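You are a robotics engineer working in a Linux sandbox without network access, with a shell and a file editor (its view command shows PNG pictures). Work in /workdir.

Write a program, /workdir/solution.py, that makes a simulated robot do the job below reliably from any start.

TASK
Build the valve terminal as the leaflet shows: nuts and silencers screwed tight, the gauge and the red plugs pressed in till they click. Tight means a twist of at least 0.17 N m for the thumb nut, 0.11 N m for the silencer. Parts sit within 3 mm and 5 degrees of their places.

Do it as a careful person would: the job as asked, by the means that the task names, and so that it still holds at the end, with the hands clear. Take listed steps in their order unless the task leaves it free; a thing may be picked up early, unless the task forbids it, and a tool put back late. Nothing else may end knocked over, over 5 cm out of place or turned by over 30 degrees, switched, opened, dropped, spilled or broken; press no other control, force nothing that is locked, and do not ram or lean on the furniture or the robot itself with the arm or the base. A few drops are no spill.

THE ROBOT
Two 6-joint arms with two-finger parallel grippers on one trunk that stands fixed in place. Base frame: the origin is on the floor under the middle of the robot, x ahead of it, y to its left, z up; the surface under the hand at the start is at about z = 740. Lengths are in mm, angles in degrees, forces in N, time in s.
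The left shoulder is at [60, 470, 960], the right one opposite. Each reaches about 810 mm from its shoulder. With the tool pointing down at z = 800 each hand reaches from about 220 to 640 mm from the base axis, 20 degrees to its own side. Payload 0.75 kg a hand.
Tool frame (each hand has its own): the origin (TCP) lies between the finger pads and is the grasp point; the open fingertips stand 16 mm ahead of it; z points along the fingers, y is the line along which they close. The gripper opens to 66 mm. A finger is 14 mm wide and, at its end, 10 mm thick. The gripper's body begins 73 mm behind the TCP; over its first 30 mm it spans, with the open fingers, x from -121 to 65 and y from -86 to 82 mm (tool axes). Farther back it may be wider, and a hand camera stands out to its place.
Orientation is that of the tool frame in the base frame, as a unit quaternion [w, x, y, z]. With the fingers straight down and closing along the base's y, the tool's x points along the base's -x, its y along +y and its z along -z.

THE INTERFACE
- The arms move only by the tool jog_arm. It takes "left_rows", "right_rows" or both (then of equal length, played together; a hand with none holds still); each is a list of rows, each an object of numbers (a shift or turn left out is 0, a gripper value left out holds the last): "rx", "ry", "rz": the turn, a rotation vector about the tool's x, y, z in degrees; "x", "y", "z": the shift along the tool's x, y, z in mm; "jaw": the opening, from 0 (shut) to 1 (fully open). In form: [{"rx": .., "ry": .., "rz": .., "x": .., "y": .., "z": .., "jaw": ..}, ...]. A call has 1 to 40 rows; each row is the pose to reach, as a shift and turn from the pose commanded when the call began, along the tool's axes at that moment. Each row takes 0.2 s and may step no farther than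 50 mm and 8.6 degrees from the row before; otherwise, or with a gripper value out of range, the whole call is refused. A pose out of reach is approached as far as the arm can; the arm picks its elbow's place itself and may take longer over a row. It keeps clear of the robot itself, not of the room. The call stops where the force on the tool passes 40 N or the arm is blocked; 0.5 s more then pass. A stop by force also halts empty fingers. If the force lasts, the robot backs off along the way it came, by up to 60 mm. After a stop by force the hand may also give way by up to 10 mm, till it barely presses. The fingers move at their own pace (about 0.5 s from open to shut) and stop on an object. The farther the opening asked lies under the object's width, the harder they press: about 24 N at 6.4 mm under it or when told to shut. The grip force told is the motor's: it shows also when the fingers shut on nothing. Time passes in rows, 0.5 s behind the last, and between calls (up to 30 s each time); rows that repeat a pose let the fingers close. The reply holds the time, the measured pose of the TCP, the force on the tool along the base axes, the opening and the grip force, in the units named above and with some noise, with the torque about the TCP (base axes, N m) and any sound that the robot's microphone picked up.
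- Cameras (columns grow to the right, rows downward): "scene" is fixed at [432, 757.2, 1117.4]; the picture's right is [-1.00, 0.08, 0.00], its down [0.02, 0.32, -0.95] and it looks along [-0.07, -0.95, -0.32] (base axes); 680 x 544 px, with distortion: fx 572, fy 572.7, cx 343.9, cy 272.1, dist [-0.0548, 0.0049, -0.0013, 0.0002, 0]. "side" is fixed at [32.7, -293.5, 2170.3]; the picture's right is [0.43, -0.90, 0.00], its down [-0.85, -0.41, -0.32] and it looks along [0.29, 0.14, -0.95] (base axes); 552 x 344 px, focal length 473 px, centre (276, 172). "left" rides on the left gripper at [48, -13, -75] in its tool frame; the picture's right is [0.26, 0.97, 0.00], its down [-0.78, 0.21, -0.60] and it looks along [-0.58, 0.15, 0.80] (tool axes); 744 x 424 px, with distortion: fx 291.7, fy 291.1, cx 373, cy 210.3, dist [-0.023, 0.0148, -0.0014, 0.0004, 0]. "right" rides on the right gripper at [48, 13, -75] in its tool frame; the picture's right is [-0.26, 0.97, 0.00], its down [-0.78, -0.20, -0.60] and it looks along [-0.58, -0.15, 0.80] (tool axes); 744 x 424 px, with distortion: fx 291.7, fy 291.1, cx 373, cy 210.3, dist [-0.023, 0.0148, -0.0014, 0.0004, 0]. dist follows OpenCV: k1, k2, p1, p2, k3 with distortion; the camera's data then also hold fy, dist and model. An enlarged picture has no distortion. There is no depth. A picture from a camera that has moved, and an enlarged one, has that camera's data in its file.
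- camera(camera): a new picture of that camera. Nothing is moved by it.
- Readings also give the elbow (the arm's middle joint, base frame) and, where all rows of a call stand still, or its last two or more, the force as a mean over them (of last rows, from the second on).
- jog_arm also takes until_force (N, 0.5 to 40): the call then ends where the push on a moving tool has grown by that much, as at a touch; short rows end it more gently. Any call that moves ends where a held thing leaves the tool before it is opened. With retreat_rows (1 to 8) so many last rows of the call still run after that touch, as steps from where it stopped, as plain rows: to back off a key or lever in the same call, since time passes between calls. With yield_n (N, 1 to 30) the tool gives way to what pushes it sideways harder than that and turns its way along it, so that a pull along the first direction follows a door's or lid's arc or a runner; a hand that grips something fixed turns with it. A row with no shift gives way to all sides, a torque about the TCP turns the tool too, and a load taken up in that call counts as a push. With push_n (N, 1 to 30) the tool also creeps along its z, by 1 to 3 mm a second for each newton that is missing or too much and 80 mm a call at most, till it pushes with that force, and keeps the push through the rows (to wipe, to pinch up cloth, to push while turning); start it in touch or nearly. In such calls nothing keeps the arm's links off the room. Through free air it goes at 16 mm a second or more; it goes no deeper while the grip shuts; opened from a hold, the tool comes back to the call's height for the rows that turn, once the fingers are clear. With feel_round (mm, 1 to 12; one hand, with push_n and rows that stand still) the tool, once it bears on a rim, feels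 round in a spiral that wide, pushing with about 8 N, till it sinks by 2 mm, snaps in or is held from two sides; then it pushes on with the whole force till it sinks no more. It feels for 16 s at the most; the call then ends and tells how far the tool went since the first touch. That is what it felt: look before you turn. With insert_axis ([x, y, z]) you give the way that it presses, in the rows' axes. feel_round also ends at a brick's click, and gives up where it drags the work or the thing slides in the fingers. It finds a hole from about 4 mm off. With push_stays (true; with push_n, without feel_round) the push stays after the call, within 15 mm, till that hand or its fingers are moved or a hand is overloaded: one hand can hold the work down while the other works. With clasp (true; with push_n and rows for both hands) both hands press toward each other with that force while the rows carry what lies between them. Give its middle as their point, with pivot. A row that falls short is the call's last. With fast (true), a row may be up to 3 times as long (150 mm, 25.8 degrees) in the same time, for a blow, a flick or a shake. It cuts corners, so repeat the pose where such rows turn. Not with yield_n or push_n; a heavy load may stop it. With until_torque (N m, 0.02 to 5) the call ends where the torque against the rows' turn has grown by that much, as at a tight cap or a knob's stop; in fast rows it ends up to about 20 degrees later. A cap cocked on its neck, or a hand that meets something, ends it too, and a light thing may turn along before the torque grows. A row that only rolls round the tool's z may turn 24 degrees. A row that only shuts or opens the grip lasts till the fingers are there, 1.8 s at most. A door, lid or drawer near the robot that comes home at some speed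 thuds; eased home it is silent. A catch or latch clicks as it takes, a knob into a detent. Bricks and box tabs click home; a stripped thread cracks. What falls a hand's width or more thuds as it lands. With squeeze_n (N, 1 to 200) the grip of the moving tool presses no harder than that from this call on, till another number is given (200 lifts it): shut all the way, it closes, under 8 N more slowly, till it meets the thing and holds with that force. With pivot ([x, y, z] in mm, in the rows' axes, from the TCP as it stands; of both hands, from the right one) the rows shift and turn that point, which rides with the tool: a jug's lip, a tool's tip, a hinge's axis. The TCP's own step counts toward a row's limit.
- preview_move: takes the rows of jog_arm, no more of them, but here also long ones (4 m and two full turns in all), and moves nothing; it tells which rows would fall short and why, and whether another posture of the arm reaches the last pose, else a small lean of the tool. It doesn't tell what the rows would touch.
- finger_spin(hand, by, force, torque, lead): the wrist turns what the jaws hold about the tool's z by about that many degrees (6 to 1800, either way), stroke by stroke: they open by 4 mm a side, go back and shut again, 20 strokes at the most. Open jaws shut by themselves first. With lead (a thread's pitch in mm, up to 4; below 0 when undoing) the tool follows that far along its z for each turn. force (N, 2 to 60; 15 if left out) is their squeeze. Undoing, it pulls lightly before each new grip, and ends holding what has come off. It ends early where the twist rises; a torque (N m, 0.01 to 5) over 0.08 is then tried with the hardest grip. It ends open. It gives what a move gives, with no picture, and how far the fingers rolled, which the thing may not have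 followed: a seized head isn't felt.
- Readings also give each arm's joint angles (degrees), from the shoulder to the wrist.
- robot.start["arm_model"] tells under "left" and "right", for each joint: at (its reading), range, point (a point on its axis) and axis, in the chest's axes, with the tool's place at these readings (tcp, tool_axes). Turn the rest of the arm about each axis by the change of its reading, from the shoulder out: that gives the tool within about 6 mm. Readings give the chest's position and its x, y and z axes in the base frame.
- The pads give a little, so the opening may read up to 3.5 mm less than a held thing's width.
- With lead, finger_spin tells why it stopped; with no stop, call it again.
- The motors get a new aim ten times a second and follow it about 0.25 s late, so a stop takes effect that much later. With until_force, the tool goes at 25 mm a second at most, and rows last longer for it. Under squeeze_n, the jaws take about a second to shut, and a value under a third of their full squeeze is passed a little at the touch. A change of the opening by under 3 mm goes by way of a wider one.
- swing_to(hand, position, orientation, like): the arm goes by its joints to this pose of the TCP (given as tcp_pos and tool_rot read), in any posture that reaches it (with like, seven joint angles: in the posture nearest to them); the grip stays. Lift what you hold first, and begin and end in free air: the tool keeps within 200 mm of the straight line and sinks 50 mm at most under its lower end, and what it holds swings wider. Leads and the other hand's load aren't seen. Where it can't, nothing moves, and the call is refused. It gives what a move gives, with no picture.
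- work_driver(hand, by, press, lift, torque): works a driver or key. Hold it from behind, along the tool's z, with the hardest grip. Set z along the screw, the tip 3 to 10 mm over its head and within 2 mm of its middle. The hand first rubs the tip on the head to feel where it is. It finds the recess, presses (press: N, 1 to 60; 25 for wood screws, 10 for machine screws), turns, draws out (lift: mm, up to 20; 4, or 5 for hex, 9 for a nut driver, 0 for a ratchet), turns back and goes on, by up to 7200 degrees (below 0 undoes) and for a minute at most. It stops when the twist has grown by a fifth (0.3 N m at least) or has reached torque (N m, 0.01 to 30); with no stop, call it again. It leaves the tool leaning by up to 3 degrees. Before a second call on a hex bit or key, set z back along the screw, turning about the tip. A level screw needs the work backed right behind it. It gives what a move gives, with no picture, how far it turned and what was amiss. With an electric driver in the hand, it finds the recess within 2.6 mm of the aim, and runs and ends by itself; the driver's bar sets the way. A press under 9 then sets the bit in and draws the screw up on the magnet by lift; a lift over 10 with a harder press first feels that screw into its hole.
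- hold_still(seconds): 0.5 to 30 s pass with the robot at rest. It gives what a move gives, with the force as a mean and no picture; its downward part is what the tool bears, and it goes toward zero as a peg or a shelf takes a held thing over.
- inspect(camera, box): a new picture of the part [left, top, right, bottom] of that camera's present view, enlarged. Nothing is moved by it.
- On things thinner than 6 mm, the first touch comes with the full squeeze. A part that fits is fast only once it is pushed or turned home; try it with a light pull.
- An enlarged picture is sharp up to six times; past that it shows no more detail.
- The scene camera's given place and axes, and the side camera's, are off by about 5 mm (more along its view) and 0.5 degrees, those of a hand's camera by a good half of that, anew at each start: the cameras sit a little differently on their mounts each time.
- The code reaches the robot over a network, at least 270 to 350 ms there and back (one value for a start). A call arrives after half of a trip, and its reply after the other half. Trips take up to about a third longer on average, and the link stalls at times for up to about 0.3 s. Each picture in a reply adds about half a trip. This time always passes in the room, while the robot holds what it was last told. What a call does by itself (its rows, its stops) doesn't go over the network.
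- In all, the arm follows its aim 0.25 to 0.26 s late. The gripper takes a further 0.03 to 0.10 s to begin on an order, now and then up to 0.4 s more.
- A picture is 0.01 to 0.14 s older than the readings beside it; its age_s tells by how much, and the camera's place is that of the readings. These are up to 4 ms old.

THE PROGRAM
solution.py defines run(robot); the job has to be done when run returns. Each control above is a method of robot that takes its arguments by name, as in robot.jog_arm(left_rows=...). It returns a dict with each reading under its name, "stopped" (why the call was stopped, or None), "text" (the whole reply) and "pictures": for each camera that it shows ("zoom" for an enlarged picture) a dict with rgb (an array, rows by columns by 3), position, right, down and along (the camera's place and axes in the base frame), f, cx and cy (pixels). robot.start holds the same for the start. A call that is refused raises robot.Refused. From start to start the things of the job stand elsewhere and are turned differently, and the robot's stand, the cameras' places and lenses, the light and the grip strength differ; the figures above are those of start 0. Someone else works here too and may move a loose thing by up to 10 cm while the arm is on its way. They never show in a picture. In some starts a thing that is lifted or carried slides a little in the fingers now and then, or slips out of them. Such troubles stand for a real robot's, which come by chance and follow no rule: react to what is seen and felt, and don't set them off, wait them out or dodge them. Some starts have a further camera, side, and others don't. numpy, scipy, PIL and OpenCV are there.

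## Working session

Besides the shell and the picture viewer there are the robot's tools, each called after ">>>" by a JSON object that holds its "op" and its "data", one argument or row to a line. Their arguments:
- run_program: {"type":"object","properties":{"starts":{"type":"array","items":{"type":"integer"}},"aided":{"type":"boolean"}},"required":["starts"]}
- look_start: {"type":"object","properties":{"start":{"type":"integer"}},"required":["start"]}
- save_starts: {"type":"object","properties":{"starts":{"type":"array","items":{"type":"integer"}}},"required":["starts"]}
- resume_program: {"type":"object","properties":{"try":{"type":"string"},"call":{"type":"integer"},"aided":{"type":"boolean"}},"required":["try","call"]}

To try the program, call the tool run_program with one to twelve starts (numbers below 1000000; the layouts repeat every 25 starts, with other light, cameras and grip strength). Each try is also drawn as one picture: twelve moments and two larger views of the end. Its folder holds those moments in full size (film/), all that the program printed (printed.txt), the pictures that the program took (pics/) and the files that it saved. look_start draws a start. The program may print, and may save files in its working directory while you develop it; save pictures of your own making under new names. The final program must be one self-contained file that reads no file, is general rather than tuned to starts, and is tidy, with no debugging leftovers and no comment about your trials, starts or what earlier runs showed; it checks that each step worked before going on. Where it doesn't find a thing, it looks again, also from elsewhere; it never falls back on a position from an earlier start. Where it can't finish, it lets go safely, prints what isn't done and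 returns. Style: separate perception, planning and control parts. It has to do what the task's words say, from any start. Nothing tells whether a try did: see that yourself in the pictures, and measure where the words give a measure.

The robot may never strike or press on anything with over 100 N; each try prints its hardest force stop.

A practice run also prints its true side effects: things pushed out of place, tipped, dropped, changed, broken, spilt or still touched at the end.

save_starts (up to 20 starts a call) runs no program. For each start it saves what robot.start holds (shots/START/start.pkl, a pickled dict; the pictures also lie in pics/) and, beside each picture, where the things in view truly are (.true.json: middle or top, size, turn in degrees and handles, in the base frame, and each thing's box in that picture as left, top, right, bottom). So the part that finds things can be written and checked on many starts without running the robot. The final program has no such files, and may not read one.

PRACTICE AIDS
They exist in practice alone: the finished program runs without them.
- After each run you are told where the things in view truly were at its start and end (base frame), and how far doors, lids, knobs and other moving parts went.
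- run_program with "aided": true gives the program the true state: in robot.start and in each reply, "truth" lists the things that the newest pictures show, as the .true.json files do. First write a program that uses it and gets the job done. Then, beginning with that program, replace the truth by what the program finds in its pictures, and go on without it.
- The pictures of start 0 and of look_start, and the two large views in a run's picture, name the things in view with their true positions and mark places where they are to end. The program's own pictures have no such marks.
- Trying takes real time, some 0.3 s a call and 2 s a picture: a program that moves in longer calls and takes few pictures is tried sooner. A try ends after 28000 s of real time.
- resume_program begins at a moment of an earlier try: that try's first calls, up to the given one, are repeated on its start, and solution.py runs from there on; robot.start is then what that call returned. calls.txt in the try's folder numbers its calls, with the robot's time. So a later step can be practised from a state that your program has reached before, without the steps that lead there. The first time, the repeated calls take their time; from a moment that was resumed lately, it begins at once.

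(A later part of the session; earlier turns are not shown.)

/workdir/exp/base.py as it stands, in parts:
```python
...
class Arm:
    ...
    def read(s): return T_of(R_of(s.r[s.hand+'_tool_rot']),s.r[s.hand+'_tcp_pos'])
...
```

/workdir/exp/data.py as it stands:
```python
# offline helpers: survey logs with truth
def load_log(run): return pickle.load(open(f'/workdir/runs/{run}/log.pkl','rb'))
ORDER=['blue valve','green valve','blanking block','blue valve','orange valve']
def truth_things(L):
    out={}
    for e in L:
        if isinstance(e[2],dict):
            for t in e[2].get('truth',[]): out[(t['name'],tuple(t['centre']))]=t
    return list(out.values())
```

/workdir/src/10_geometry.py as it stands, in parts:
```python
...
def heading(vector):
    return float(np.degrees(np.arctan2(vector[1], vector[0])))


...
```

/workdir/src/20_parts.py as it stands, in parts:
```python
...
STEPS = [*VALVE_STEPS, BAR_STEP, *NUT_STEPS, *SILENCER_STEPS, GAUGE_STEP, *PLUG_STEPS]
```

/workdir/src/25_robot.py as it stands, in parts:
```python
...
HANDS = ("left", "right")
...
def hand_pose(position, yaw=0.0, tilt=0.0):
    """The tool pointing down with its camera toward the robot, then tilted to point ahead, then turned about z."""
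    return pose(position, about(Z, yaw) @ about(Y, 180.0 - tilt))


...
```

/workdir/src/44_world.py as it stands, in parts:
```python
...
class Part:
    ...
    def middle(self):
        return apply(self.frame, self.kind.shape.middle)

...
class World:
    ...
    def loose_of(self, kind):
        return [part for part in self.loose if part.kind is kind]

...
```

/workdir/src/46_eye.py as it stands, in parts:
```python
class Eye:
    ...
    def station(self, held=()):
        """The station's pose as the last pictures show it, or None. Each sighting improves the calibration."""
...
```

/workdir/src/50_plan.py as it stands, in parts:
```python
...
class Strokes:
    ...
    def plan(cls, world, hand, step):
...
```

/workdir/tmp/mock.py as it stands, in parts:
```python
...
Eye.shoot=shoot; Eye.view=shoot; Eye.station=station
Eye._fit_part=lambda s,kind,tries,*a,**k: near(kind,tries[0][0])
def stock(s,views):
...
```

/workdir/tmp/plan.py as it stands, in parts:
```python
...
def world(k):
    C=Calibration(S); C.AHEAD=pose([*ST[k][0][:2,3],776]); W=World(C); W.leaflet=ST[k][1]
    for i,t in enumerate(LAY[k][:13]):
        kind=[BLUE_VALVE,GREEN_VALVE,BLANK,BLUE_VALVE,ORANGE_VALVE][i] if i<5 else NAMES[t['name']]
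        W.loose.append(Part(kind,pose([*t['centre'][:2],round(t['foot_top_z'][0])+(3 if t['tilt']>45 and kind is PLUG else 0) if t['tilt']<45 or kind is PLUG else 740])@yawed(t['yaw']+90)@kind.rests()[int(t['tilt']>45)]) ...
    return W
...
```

```bash
cd /workdir && sed -i 's/near(kind,tries\[0\]\[0\])/near(kind,tries[0][0][0])/' tmp/mock.py; export OMP_NUM_THREADS=1 OPENBLAS_NUM_THREADS=1; (timeout 560 ./py tmp/mock.py 3 0.1 "TROUBLE" > tmp/m1.txt 2>&1 & timeout 560 ./py tmp/mock.py 23 0.0 "TROUBLE" > tmp/m2.txt 2>&1; wait); cut -c1-150 tmp/m1.txt | tail -12; cut -c1-150 tmp/m2.txt | tail -5
```

```text
Trouble with the clamp bar over the studs: the left arm did not get where it should (the held thing left the tool).
[0 1244] TROUBLE the clamp bar over the studs the left arm did not get where it should (the held thing left the tool)
Trouble with the silencer in the near exhaust: the silencer is not where it was.
[0 2215] TROUBLE the silencer in the near exhaust the silencer is not where it was
Trouble with the gauge in its port: the right arm did not get where it should (the held thing left the tool).
[0 2503] TROUBLE the gauge in its port the right arm did not get where it should (the held thing left the tool)
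Trouble with the gauge in its port: the gauge does not show in the fingers.
[0 2585] TROUBLE the gauge in its port the gauge does not show in the fingers
Trouble with the red plug in the far port of the blanked place: the red plug is not where it was.
[0 2828] TROUBLE the red plug in the far port of the blanked place the red plug is not where it was
The valve terminal is built.
3018.081298878143 dict_values([np.float64(5.758072407241836e-05), np.float64(5.120259336476431e-05), np.float64(5.685943000695519e-05), np.float64(6.1
Not done: the silencer in the near exhaust.
Not done: the gauge in its port.
Not done: the red plug in the far port of the blanked place.
Not done: the red plug in the near port of the blanked place.
1373.50742200959 dict_values([])
```

```bash
cd /workdir && cut -c1-150 tmp/m2.txt | grep -v "^\[" | head -16; cat > tmp/g5.py <<'E'
import sys; sys.argv=sys.argv[:1]; __name__='x'
exec(open('/workdir/tmp/plan.py').read())
W=world(23); now={h:hand_pose((0,0,0)) for h in HANDS}
for s in STEPS[:5]: W.loose.remove(W.loose_of(s.kind)[0]); W.seated[s]=0
print(W.station[:3,3],W.leaflet[:3,3],heading(W.leaflet[:,0]))
for p in W.loose: print(p.kind.name,p.middle.round(),round(heading(p.frame[:,1])))
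E
./py tmp/g5.py; grep -E "\] (pick|DONE)" runs/027_start73/notes.txt | tail -1 | cut -c1-100;  grep -E "\] (pick|DONE|gripped)" runs/02[57]_start{48,73,98,23}/notes.txt 2>/dev/null | head -0
```

```text
Trouble with the clamp bar over the studs: the clamp bar can't be grasped where it lies.
Trouble with the clamp bar over the studs: the clamp bar can't be grasped where it lies.
Trouble with the clamp bar over the studs: the clamp bar can't be grasped where it lies.
Trouble with the clamp bar over the studs: the clamp bar can't be grasped where it lies.
Trouble with the clamp bar over the studs: the clamp bar can't be grasped where it lies.
Trouble with the clamp bar over the studs: the clamp bar can't be grasped where it lies.
Trouble with the clamp bar over the studs: the clamp bar can't be grasped where it lies.
Trouble with the clamp bar over the studs: the clamp bar can't be grasped where it lies.
Trouble with the clamp bar over the studs: the clamp bar can't be grasped where it lies.
Trouble with the clamp bar over the studs: the clamp bar can't be grasped where it lies.
Trouble with the clamp bar over the studs: the clamp bar can't be grasped where it lies.
Trouble with the clamp bar over the studs: the clamp bar can't be grasped where it lies.
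Stopped: 12 attempts at the clamp bar over the studs have failed.
Not done: the clamp bar over the studs.
Not done: the thumb nut on the left stud.
Not done: the thumb nut on the right stud.
[423.61 -37.97 776.  ] [ 797. -134.  740.] -8.0
clamp bar [604. -19. 745.] 82
thumb nut [533. -93. 749.] -64
silencer [ 590. -266.  762.] -102
red plug [ 431. -471.  754.] -54
thumb nut [ 515. -219.  749.] -103
silencer [ 601. -462.  762.] 66
red plug [ 561. -179.  754.] 111
gauge [ 347. -352.  757.] -9
[327 873] pick left 6.39 [   0.      5.7    35.77  114.93 -114.93   22.86] 54 66.0 [527.6   77.02 77
```

```bash
cd /workdir && ls && wc -l src/* && cat tmp/g5.py
```

```text
__pycache__
exp
mk
mont
nt
pics
py
runs
shots
solution.py
src
src_0
src_1
src_2
src_2b
src_old
start0
tmp
tools_m.py
   251 src/10_geometry.py
   169 src/20_parts.py
    81 src/25_robot.py
   252 src/30_fit.py
   236 src/35_detect.py
   125 src/42_calibration.py
   110 src/44_world.py
   162 src/46_eye.py
   311 src/50_plan.py
   261 src/60_arm.py
   352 src/70_skills.py
   228 src/80_job.py
  2538 total
import sys; sys.argv=sys.argv[:1]; __name__='x'
exec(open('/workdir/tmp/plan.py').read())
W=world(23); now={h:hand_pose((0,0,0)) for h in HANDS}
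for s in STEPS[:5]: W.loose.remove(W.loose_of(s.kind)[0]); W.seated[s]=0
print(W.station[:3,3],W.leaflet[:3,3],heading(W.leaflet[:,0]))
for p in W.loose: print(p.kind.name,p.middle.round(),round(heading(p.frame[:,1])))
```

```bash
cd /workdir && cat src/10_geometry.py src/20_parts.py src/25_robot.py
```

```text
import contextlib
import functools
import itertools
from dataclasses import dataclass

import cv2
import numpy as np
from scipy.ndimage import maximum_filter1d, uniform_filter1d
from scipy.optimize import nnls
from scipy.spatial.transform import Rotation


# ======================================================================================
# Geometry: poses are 4 x 4 matrices; lengths in mm, angles in degrees
# ======================================================================================

X, Y, Z = np.eye(3)


def turn(vector):
    """Rotation matrix of a rotation vector in degrees."""
    return cv2.Rodrigues(np.radians(np.asarray(vector, float)))[0]


def turn_vector(rotation):
    return np.degrees(Rotation.from_matrix(rotation).as_rotvec())


def about(axis, angles):
    """Rotation matrices about a unit axis, one for each angle."""
    angles = np.radians(angles)[..., None, None]
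    return (np.cos(angles) * np.eye(3) + np.sin(angles) * np.cross(np.eye(3), axis)
            + (1 - np.cos(angles)) * np.outer(axis, axis))


def pose(position=(0, 0, 0), rotation=np.eye(3)):
    result = np.zeros(np.broadcast_shapes(np.shape(position)[:-1], rotation.shape[:-2]) + (4, 4))
    result[..., :3, :3], result[..., :3, 3], result[..., 3, 3] = rotation, position, 1
    return result


def turned(axis, angles):
    return pose(rotation=about(axis, angles))


def yawed(angles):
    return turned(Z, angles)


def inverse(frame):
    back = frame[:3, :3].T
    return pose(-back @ frame[:3, 3], back)


def apply(frames, points):
    """Points given in a frame, or in each of a stack of frames, as seen from outside."""
    points = np.asarray(points, float) @ np.swapaxes(frames[..., :3, :3], -1, -2)
    return points + (frames[:3, 3] if frames.ndim == 2 else frames[:, None, :3, 3])


def moved(frame, shift):
    return pose(shift) @ frame


def raised(frame, height):
    return moved(frame, np.multiply.outer(height, Z))


def twist_pose(twist):
    """Pose of six numbers: a shift and a rotation vector."""
    return pose(twist[:3], turn(twist[3:]))


def pose_twist(frame):
    return np.r_[frame[:3, 3], turn_vector(frame[:3, :3])]


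def adjoint(frame):
    """Turns a small twist in `frame` into the same motion in the frame that it is given in."""
    result = np.kron(np.eye(2), frame[:3, :3])
    result[:3, 3:] = np.radians(np.cross(frame[:3, 3], frame[:3, :3].T).T)
    return result


def spread(*deviations):
    return np.diag(np.square(deviations))


def unit(vector):
    return vector / np.maximum(np.linalg.norm(vector, axis=-1, keepdims=True), 1e-9)


def angle_between(a, b):
    return float(np.degrees(np.arccos(np.clip(unit(a) @ unit(b), -1, 1))))


def turns_from(frame, frames):
    """By how much each of the frames is turned from that one."""
    return np.degrees(np.arccos(np.clip((np.einsum("nij,ij->n", frames[:, :3, :3], frame[:3, :3]) - 1) / 2, -1, 1)))


def heading(vector):
    return float(np.degrees(np.arctan2(vector[1], vector[0])))


def wrap(angle):
    return (angle + 180.0) % 360.0 - 180.0


def turn_between(a, b):
    """The smallest turn that brings direction a onto direction b, as a rotation matrix."""
    axis = np.cross(a, b)
    return turn(angle_between(a, b) * (unit(axis) if np.linalg.norm(axis) > 1e-9 else Y))


def grid(*lines):
    """All combinations of the values, one to a row."""
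    return np.stack(np.meshgrid(*lines, indexing="ij"), -1).reshape(-1, len(lines)).astype(float)


def span(reach, step):
    return np.arange(-round(reach / step), round(reach / step) + 1) * step


@dataclass
class Solid:
    """A convex piece between two parallel polygons whose corners run anticlockwise about z."""
    bottom: np.ndarray
    top: np.ndarray
    colour: tuple
    painted: bool = False


def rectangle(x, y, z):
    return np.array([[x[0], y[0], z], [x[1], y[0], z], [x[1], y[1], z], [x[0], y[1], z]], float)


def circle(radius, z, at=(0, 0), corners=24):
    angles = np.arange(corners) * 2 * np.pi / corners
    radius = radius * 2 / (1 + np.cos(np.pi / corners))
    return np.c_[at[0] + radius * np.cos(angles), at[1] + radius * np.sin(angles), np.full(corners, z)]


def block(x, y, z, colour):
    return Solid(rectangle(x, y, z[0]), rectangle(x, y, z[1]), colour)


def rod(radius, z, colour, at=(0, 0), top_radius=None, corners=24):
    return Solid(circle(radius, z[0], at, corners), circle(top_radius or radius, z[1], at, corners), colour)


def paint(outline, colour):
    """A flat mark, such as a gasket or the mouth of a hole, on a level face."""
    return Solid(outline - 0.02 * Z, outline + 0.05 * Z, colour, painted=True)


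class Shape:
    """A union of convex solids that casts rays and lists its visible edges."""

    def __init__(self, solids):
        self.solids = solids
        most = max(len(solid.top) for solid in solids) + 2
        planes, ends, sides, owners = [], [], [], []
        for index, solid in enumerate(solids):
            low, high = solid.bottom, solid.top
            count = len(low)
            this, after = np.arange(count), (np.arange(count) + 1) % count
            normals = np.r_[unit(np.cross(low[after] - low, high - low)), [-Z, Z]]
            faces = np.c_[normals, -np.sum(normals * np.r_[low, low[:1], high[:1]], axis=1)]
            planes.append(faces[np.minimum(np.arange(most), count + 1)])
            lid = np.full(count, count + 1)
            groups = [(high, high[after], lid if solid.painted else this, lid)]
            if not solid.painted:
                groups += [(low, low[after], this, lid - 1), (low[after], high[after], this, after)]
            for start, end, first, second in groups:
                ends.append(np.stack([start, end], 1))
                sides.append(np.stack([faces[first], faces[second]], 1))
                owners.append(np.full(count, index))
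        self.planes = np.array(planes)
        self.edge_ends, self.edge_sides, self.edge_owner = map(np.concatenate, (ends, sides, owners))
        bend = np.sum(self.edge_sides[:, 0, :3] * self.edge_sides[:, 1, :3], axis=1)
        self.edge_sharp = (bend < 0.5) | (bend > 0.99999)
        corners = [np.r_[solid.bottom, solid.top] for solid in solids]
        self.corners = np.concatenate(corners)
        self.centres = np.array([points.mean(0) for points in corners])
        self.radii = np.array([np.linalg.norm(points - points.mean(0), axis=1).max() for points in corners])
        self.colours = np.array([solid.colour for solid in solids], float)
        self.middle = (self.corners.min(0) + self.corners.max(0)) / 2
        self.radius = float(np.linalg.norm(self.corners - self.middle, axis=1).max())

    def lowest(self, frame):
        """The height of its lowest point when it has that pose."""
        return apply(frame, self.corners)[:, 2].min()

    def cast(self, origin, rays):
        """For each ray: the multiple of it at which it first hits, the solid hit and the normal there."""
        depth = np.full(len(rays), np.inf)
        solid = np.full(len(rays), -1)
        normal = np.zeros((len(rays), 3))
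        towards = self.centres - origin
        ahead = unit(rays) @ towards.T
        ray, piece = np.nonzero((np.sum(towards ** 2, 1) - ahead ** 2 < self.radii ** 2) & (ahead > -self.radii))
        if len(ray) == 0:
            return depth, solid, normal
        height = (self.planes[..., :3] @ origin + self.planes[..., 3])[piece]
        slope = np.einsum("nfk,nk->nf", self.planes[piece, :, :3], rays[ray])
        slope[slope == 0] = 1e-12
        crossing = -height / slope
        entries = np.where(slope < 0, crossing, -np.inf)
        face = entries.argmax(1)
        enter = entries[np.arange(len(face)), face]
        hit = np.nonzero((enter < np.where(slope > 0, crossing, np.inf).min(1)) & (enter > 0))[0]
        hit = hit[np.argsort(-enter[hit])]
        depth[ray[hit]] = enter[hit]
        solid[ray[hit]] = piece[hit]
        normal[ray[hit]] = self.planes[piece[hit], face[hit], :3]
        return depth, solid, normal

    def facing_edges(self, eye):
        """Indices of the outline and of the sharp edges that face the eye."""
        facing = self.edge_sides[..., :3] @ eye + self.edge_sides[..., 3] > 0
        return np.nonzero((facing[:, 0] != facing[:, 1]) | (facing.all(1) & self.edge_sharp))[0]


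def skin(solids, step):
    """The solids' corners and points all over their faces, about `step` apart."""
    def between(first, last):
        return np.linspace(first, last, int(np.linalg.norm(last - first, axis=-1).max() * 2 / step) + 2).reshape(-1, 3)

    points = [np.r_[solid.bottom, solid.top] for solid in solids if len(solid.top) == 4]
    corners = sum(map(len, points))
    for solid in solids:
        count = int(np.linalg.norm(solid.bottom - np.roll(solid.bottom, 1, axis=0), axis=1).max() * 2 / step) + 2
        bottom, top = (np.linspace(ring, np.roll(ring, 1, axis=0), count).reshape(-1, 3)
                       for ring in (solid.bottom, solid.top))
        points += [between(bottom, top), between(bottom, bottom.mean(0)), between(top, top.mean(0))]
    points = np.concatenate(points)
    return points[np.union1d(np.arange(corners), np.unique(np.round(points / step), axis=0, return_index=True)[1])]


def lattice(box, step):
    """Points in rows and columns over a block's sides and top, at most `step` apart."""
    low, high = box.bottom[0], box.top[2]
    points = grid(*(np.linspace(first, last, int((last - first) / step) + 2) for first, last in zip(low, high)))
    return points[np.isclose(points[:, :2], low[:2]).any(1) | np.isclose(points, high).any(1)]


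@dataclass
class Body:
    shape: Shape
    frame: np.ndarray


# ======================================================================================
# The things of the job. A part's origin is the middle of its foot; z is up when it stands.
# The station's origin lies on the manifold's top face under the middle valve, with the ports toward -x.
# ======================================================================================

TABLE_TOP = 740.0
MANIFOLD_HEIGHT = 36.0
VALVE_PLACES = (56.0, 28.0, 0.0, -28.0, -56.0)
PORTS = (-47.0, -71.0)
PORT_TOP = 10.0
PIN_TOP = 7.5
STUDS = ((-10.0, 90.0), (-10.0, -90.0))
STUD_TOP = 53.5
EXHAUSTS = ((12.0, -140.0), (-66.0, -140.0))
GAUGE_PORT = (-27.0, -180.0)
DIAL_HEIGHT, ARC_RADIUS, ARC_ANGLE = 34.8, 13.0, 13.5
MAT_X, MAT_Y = (-130.0, 550.0), (-800.0, 360.0)

MAT, ALUMINIUM, STEEL, GREY = (98, 125, 112), (200, 200, 198), (150, 150, 140), (162, 167, 169)
DARK, BLACK, WHITE, HOLE = (68, 69, 71), (48, 48, 49), (216, 216, 214), (85, 85, 80)
BLUE, GREEN, ORANGE, RED = (64, 126, 196), (70, 152, 90), (208, 98, 66), (188, 48, 52)
BRASS, OLIVE, BRONZE, YELLOW = (164, 139, 68), (88, 102, 52), (158, 116, 68), (210, 165, 40)


def manifold_shape():
    solids = [block((-84, 34), (-204, 110), (-30, 0), ALUMINIUM),
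              block((-90, 42), (-233, 139), (-MANIFOLD_HEIGHT, -30), DARK)]
    for y in VALVE_PLACES:
        solids.append(paint(rectangle((-26, 26), (y - 10.5, y + 10.5), 0), DARK))
        solids += [paint(circle(2.2, 0.05, (x, y), 12), STEEL) for x in (2, -4, -10)]
        solids += [rod(2, (0, PIN_TOP), HOLE, (x, y), 1.2, 12) for x in (-19, 12)]
        for x in PORTS:
            solids += [rod(6.8, (0, 8), ALUMINIUM, (x, y), corners=16), rod(7.2, (8, PORT_TOP), BLUE, (x, y)),
                       paint(circle(3.3, PORT_TOP, (x, y), 16), HOLE)]
    solids += [rod(3, (0, STUD_TOP), STEEL, at, corners=16) for at in STUDS]
    solids += [paint(circle(5.2, 0, at), HOLE) for at in EXHAUSTS]
    return Shape(solids + [paint(circle(4.4, 0, GAUGE_PORT), HOLE)])


def leaflet_shape():
    """A board that leans back along x, cut into level strips."""
    rims = [rectangle((x - 96, x - 92), (-210, 210), x * 265 / 188) for x in np.linspace(0, 188, 20)]
    return Shape([Solid(low, high, WHITE) for low, high in zip(rims, rims[1:])])


def valve_shape(colour):
    return Shape([block((3.8, 27), (-10.7, 10.7), (30, 45.3), colour), block((-27, 27), (-11, 11), (0, 30), GREY),
                  block((-27.6, -27), (-10, 10), (3, 25.7), BLACK), paint(circle(2, 45.3, (20.7, 0), 12), YELLOW)])


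MANIFOLD = manifold_shape()
BENCH = Shape([block(MAT_X, MAT_Y, (-MANIFOLD_HEIGHT - 20, -MANIFOLD_HEIGHT), MAT),
               block((-32, 142), (-407, -289), (-MANIFOLD_HEIGHT, -20), GREY)])
LEAFLET = leaflet_shape()


@dataclass
class Pinch:
    """Where the pads may meet a part: the line along which they close, a point on it and the width there."""
    axis: np.ndarray
    point: tuple
    width: float


@dataclass(eq=False)
class Kind:
    """A sort of part. Its shape's first solid has the colour that gives it away.

    `ups` are its own directions that may point up when it rests, and `alike` is the turn about z
    after which it fits its seat just the same (0 for any turn)."""
    name: str
    shape: Shape
    ups: tuple
    pinches: tuple
    alike: float
    is_round: bool = False

    def rests(self):
        """Its poses at rest on a level face, with its middle over the origin."""
        frames = [pose(rotation=turn_between(up, Z)) for up in self.ups]
        return [moved(frame, -np.r_[apply(frame, self.shape.middle)[:2], self.shape.lowest(frame)]) for frame in frames]


BLOCK_PINCHES = (*(Pinch(Y, (x, 0, 22), 22) for x in (0, -15, 15)), Pinch(X, (0, 0, 22), 54))


def valve_kind(name, colour):
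    return Kind(name, valve_shape(colour), (Z, Y, -Y, X, -X, np.array([0.445, 0, -0.895])),
                BLOCK_PINCHES, 360)


BLUE_VALVE = valve_kind("blue valve", BLUE)
GREEN_VALVE = valve_kind("green valve", GREEN)
ORANGE_VALVE = valve_kind("orange valve", ORANGE)
BLANK = Kind("blanking block",
             Shape([block((-27, 27), (-11, 11), (0, 30), BLACK), block((8.2, 24.2), (-8.1, 8.1), (30, 33.4), WHITE)]),
             (Z, Y, -Y, X, -X, np.array([0.096, 0, -0.995])), BLOCK_PINCHES, 360)
BAR = Kind("clamp bar",
           Shape([block((-8, 8), (-102, 102), (0, 10), BRASS)]
                 + [paint(circle(3.7, 10, (0, y)), (70, 55, 25)) for y in (90, -90)]),
           (Z, X), (Pinch(X, (0, 0, 6.2), 16), Pinch(Z, (0, 0, 5), 10)), 180)
NUT = Kind("thumb nut",
           Shape([rod(12.2, (7, 18.2), BLACK), rod(7.5, (0, 7), BLACK),
                  paint(circle(3.3, 18.2, corners=16), (8, 8, 8))]),
           (Z, X, -Z), (Pinch(Y, (0, 0, 12.6), 24.4), Pinch(Z, (0, 0, 9.1), 18.2)), 0, True)
SILENCER = Kind("silencer",
                Shape([rod(8.5, (22.5, 43.2), BRONZE, top_radius=6.3), rod(9.8, (7.6, 22.5), OLIVE),
                       rod(4.9, (0, 7.6), OLIVE), rod(6.3, (43.2, 45), BRONZE, top_radius=4.7)]),
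                (Z, X), (Pinch(Y, (0, 0, 17), 19.6), Pinch(Z, (0, 0, 22.5), 45)), 0, True)
GAUGE = Kind("gauge",
             Shape([rod(17.9, (17, DIAL_HEIGHT), BLACK, corners=32), rod(3.7, (0, 8), OLIVE), rod(6.4, (8, 17), OLIVE),
                    paint(circle(15.9, DIAL_HEIGHT, corners=32), WHITE)]),
             (Z, X, -Z), (Pinch(Y, (0, 0, 26), 35.8), Pinch(Z, (0, 0, 17.4), 34.8)), 360, True)
PLUG = Kind("red plug",
            Shape([rod(6, (8.8, 25.6), RED), rod(2.8, (0, 8.8), RED), rod(6, (25.6, 27), RED, top_radius=4.7)]),
            (Z, X), (Pinch(Y, (0, 0, 19), 12), Pinch(Z, (0, 0, 13.5), 27)), 0, True)
KINDS = (BLUE_VALVE, GREEN_VALVE, ORANGE_VALVE, BAR, BLANK, GAUGE, SILENCER, PLUG, NUT)


@dataclass
class Thread:
    """How far above its seat a screw's thread starts, how high on it the fingertips go, and the twist that is tight."""
    length: float
    hold: float
    twist: float
    pitch: float = 1.0


@dataclass(eq=False)
class Step:
    """One part of the leaflet: its seat in the station, how far above it the part enters, how it is fixed,
    and by how much the hand that brings it may slant."""
    kind: Kind
    where: str
    seat: np.ndarray
    entry: float
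    fixing: str
    slant: float
    thread: Thread = None

    def __str__(self):
        return f"the {self.kind.name} {self.where}"

    @property
    def start_height(self):
        """How far above its seat the part stands once it has been brought there."""
        return self.thread.length if self.thread else 0.0

    def sits_right(self, offset):
        """Whether a part with this pose in the seat's frame is in its seat, or on the thread to it."""
        alike = self.kind.alike
        skew = (heading(offset[:, 0]) + alike / 2) % alike - alike / 2 if alike else 0.0
        return (np.hypot(*offset[:2, 3]) < 2.5 and offset[2, 3] < self.start_height + 2.5
                and angle_between(offset[:3, 2], Z) < 4.5 and abs(skew) < 4.5)


VALVE_STEPS = [Step(kind, f"on place {index + 1}", pose((0, VALVE_PLACES[index], 0)), PIN_TOP, "set", 31)
               for kind, index in ((BLUE_VALVE, 0), (GREEN_VALVE, 1), (BLUE_VALVE, 3), (ORANGE_VALVE, 4), (BLANK, 2))]
BAR_STEP = Step(BAR, "over the studs", pose((STUDS[0][0], 0, 30)), STUD_TOP - 30, "set", 31)
NUT_STEPS = [Step(NUT, f"on the {side} stud", pose((*at, 40)), STUD_TOP - 40, "screw", 16, Thread(6.0, 10.0, 0.17))
             for side, at in zip(("left", "right"), STUDS)]
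SILENCER_STEPS = [Step(SILENCER, f"in the {side} exhaust", pose((*at, -7)), 7, "screw", 2, Thread(4.1, 13.0, 0.11))
                  for side, at in zip(("far", "near"), EXHAUSTS)]
GAUGE_STEP = Step(GAUGE, "in its port", pose((*GAUGE_PORT, -8)), 8, "press", 2)
PLUG_STEPS = [Step(PLUG, f"in the {side} port of the blanked place", pose((x, 0, 1.2)), PORT_TOP - 1.2, "press", 2)
              for side, x in zip(("far", "near"), PORTS)]
STEPS = [*VALVE_STEPS, BAR_STEP, *NUT_STEPS, *SILENCER_STEPS, GAUGE_STEP, *PLUG_STEPS]


# ======================================================================================
# The robot: the shape of a hand in the tool's frame, and the kinematics of an arm
# ======================================================================================

HANDS = ("left", "right")
FULL_OPENING = 66.0
FINGERTIP = 16.6
UPPER_ARM = (59.55, 300.0)
FOREARM = 300.0
WRIST_TO_TCP = 199.6

DECK = Shape([block((0, 170), (-700, 700), (TABLE_TOP, 835), BLACK)])
HOUSING = [block((-35, 35), (-84, 82), (-105, -73), BLACK), block((35, 65), (-28, 28), (-102, -72), BLACK),
           block((-121, -35), (-30, 30), (-145, -86), BLACK)]
WRIST = block((-42, 42), (-42, 42), (-240, -105), BLACK)
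FINGER_ENDS = [block((-7, 7), y, (-6, FINGERTIP - 0.1), BLACK) for y in ((-10, -0.1), (0.1, 10))]


def finger_solids(opening):
    """Both fingers, from their tips back to the housing."""
    sections = [(FINGERTIP, 5.2, 5.2, 0.4, 2.3), (-24, 17.4, 14.5, 3.5, 19), (-34, 25, 19, 5, 25), (-70, 31, 28, 7, 28)]
    solids = []
    for side in (np.eye(4), yawed(180)):
        rings = [apply(side, np.c_[[-wide, wide, narrow, -narrow], opening / 2 + np.repeat([inner, outer], 2), [z] * 4])
                 for z, wide, narrow, inner, outer in sections]
        solids += [Solid(back, front, BLACK) for front, back in itertools.pairwise(rings)]
    return solids


def hand_pose(position, yaw=0.0, tilt=0.0):
    """The tool pointing down with its camera toward the robot, then tilted to point ahead, then turned about z."""
    return pose(position, about(Z, yaw) @ about(Y, 180.0 - tilt))


class Linkage:
    """The nominal arm. Joints: waist, shoulder, elbow, forearm roll, wrist pitch, wrist roll."""

    def __init__(self, hand, start):
        model = start["arm_model"][hand]
        self.shoulder = np.array(model["point"][1]) + np.round(start["chest position"])
        self.sense = np.array([1, 1, 1, 1, 1, 1]) if hand == "right" else np.array([-1, 1, 1, -1, 1, -1])

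    def _places(self, joints):
        q = joints * self.sense
        upper = about(Z, q[0]) @ about(Y, q[1])
        elbow = self.shoulder + upper @ [UPPER_ARM[0], 0, UPPER_ARM[1]]
        fore = upper @ about(Y, q[2]) @ about(Z, q[3])
        wrist = elbow + FOREARM * fore[:, 2]
        tool = fore @ about(Y, q[4]) @ about(Z, q[5])
        return pose(elbow, upper), pose(wrist, fore), pose(wrist + WRIST_TO_TCP * tool[:, 2], tool)

    def forward(self, joints):
        return self._places(joints)[2]

    @staticmethod
    def reach(joints):
        """How far out from the shoulder the wrist is."""
        shoulder, elbow = np.radians(joints[1:3])
        return UPPER_ARM[0] * np.cos(shoulder) + UPPER_ARM[1] * np.sin(shoulder) + FOREARM * np.sin(shoulder + elbow)

    def twists(self, joints):
        """How one degree of each joint moves the tool: six columns of twists in the base frame."""
        elbow, wrist, tool = (frame[:3].T for frame in self._places(joints))
        axes = np.array([Z, elbow[1], elbow[1], wrist[2], wrist[1], tool[2]]) * self.sense[:, None]
        places = np.array([self.shoulder, self.shoulder, elbow[3], wrist[3], wrist[3], wrist[3]])
        return np.c_[np.radians(np.cross(places, axes)), axes].T

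    def backward(self, tools, near=None):
        """Joint angles for poses of the tool, elbow up and wrist bent down; the arm stretches for those too far."""
        x, y, z = np.moveaxis(tools[..., :3, 3] - WRIST_TO_TCP * tools[..., :3, 2] - self.shoulder, -1, 0)
        upper, offset = np.hypot(*UPPER_ARM), np.arctan2(*UPPER_ARM)
        bend = np.arccos(np.clip((x * x + y * y + z * z - upper ** 2 - FOREARM ** 2) / (2 * upper * FOREARM), -1, 1))
        lean = np.arctan2(np.hypot(x, y), z) - np.arctan2(FOREARM * np.sin(bend), upper + FOREARM * np.cos(bend))
        arm = np.degrees([np.arctan2(y, x), lean - offset, bend + offset])
        rest = about(Y, -arm[1] - arm[2]) @ about(Z, -arm[0]) @ tools[..., :3, :3]
        wrist = np.degrees([np.arctan2(rest[..., 1, 2], rest[..., 0, 2]), np.arccos(np.clip(rest[..., 2, 2], -1, 1)),
                            np.arctan2(rest[..., 2, 1], -rest[..., 2, 0])])
        joints = np.moveaxis(np.concatenate([arm, wrist]), 0, -1) * self.sense
        return joints if near is None else near + wrap(joints - near)
```

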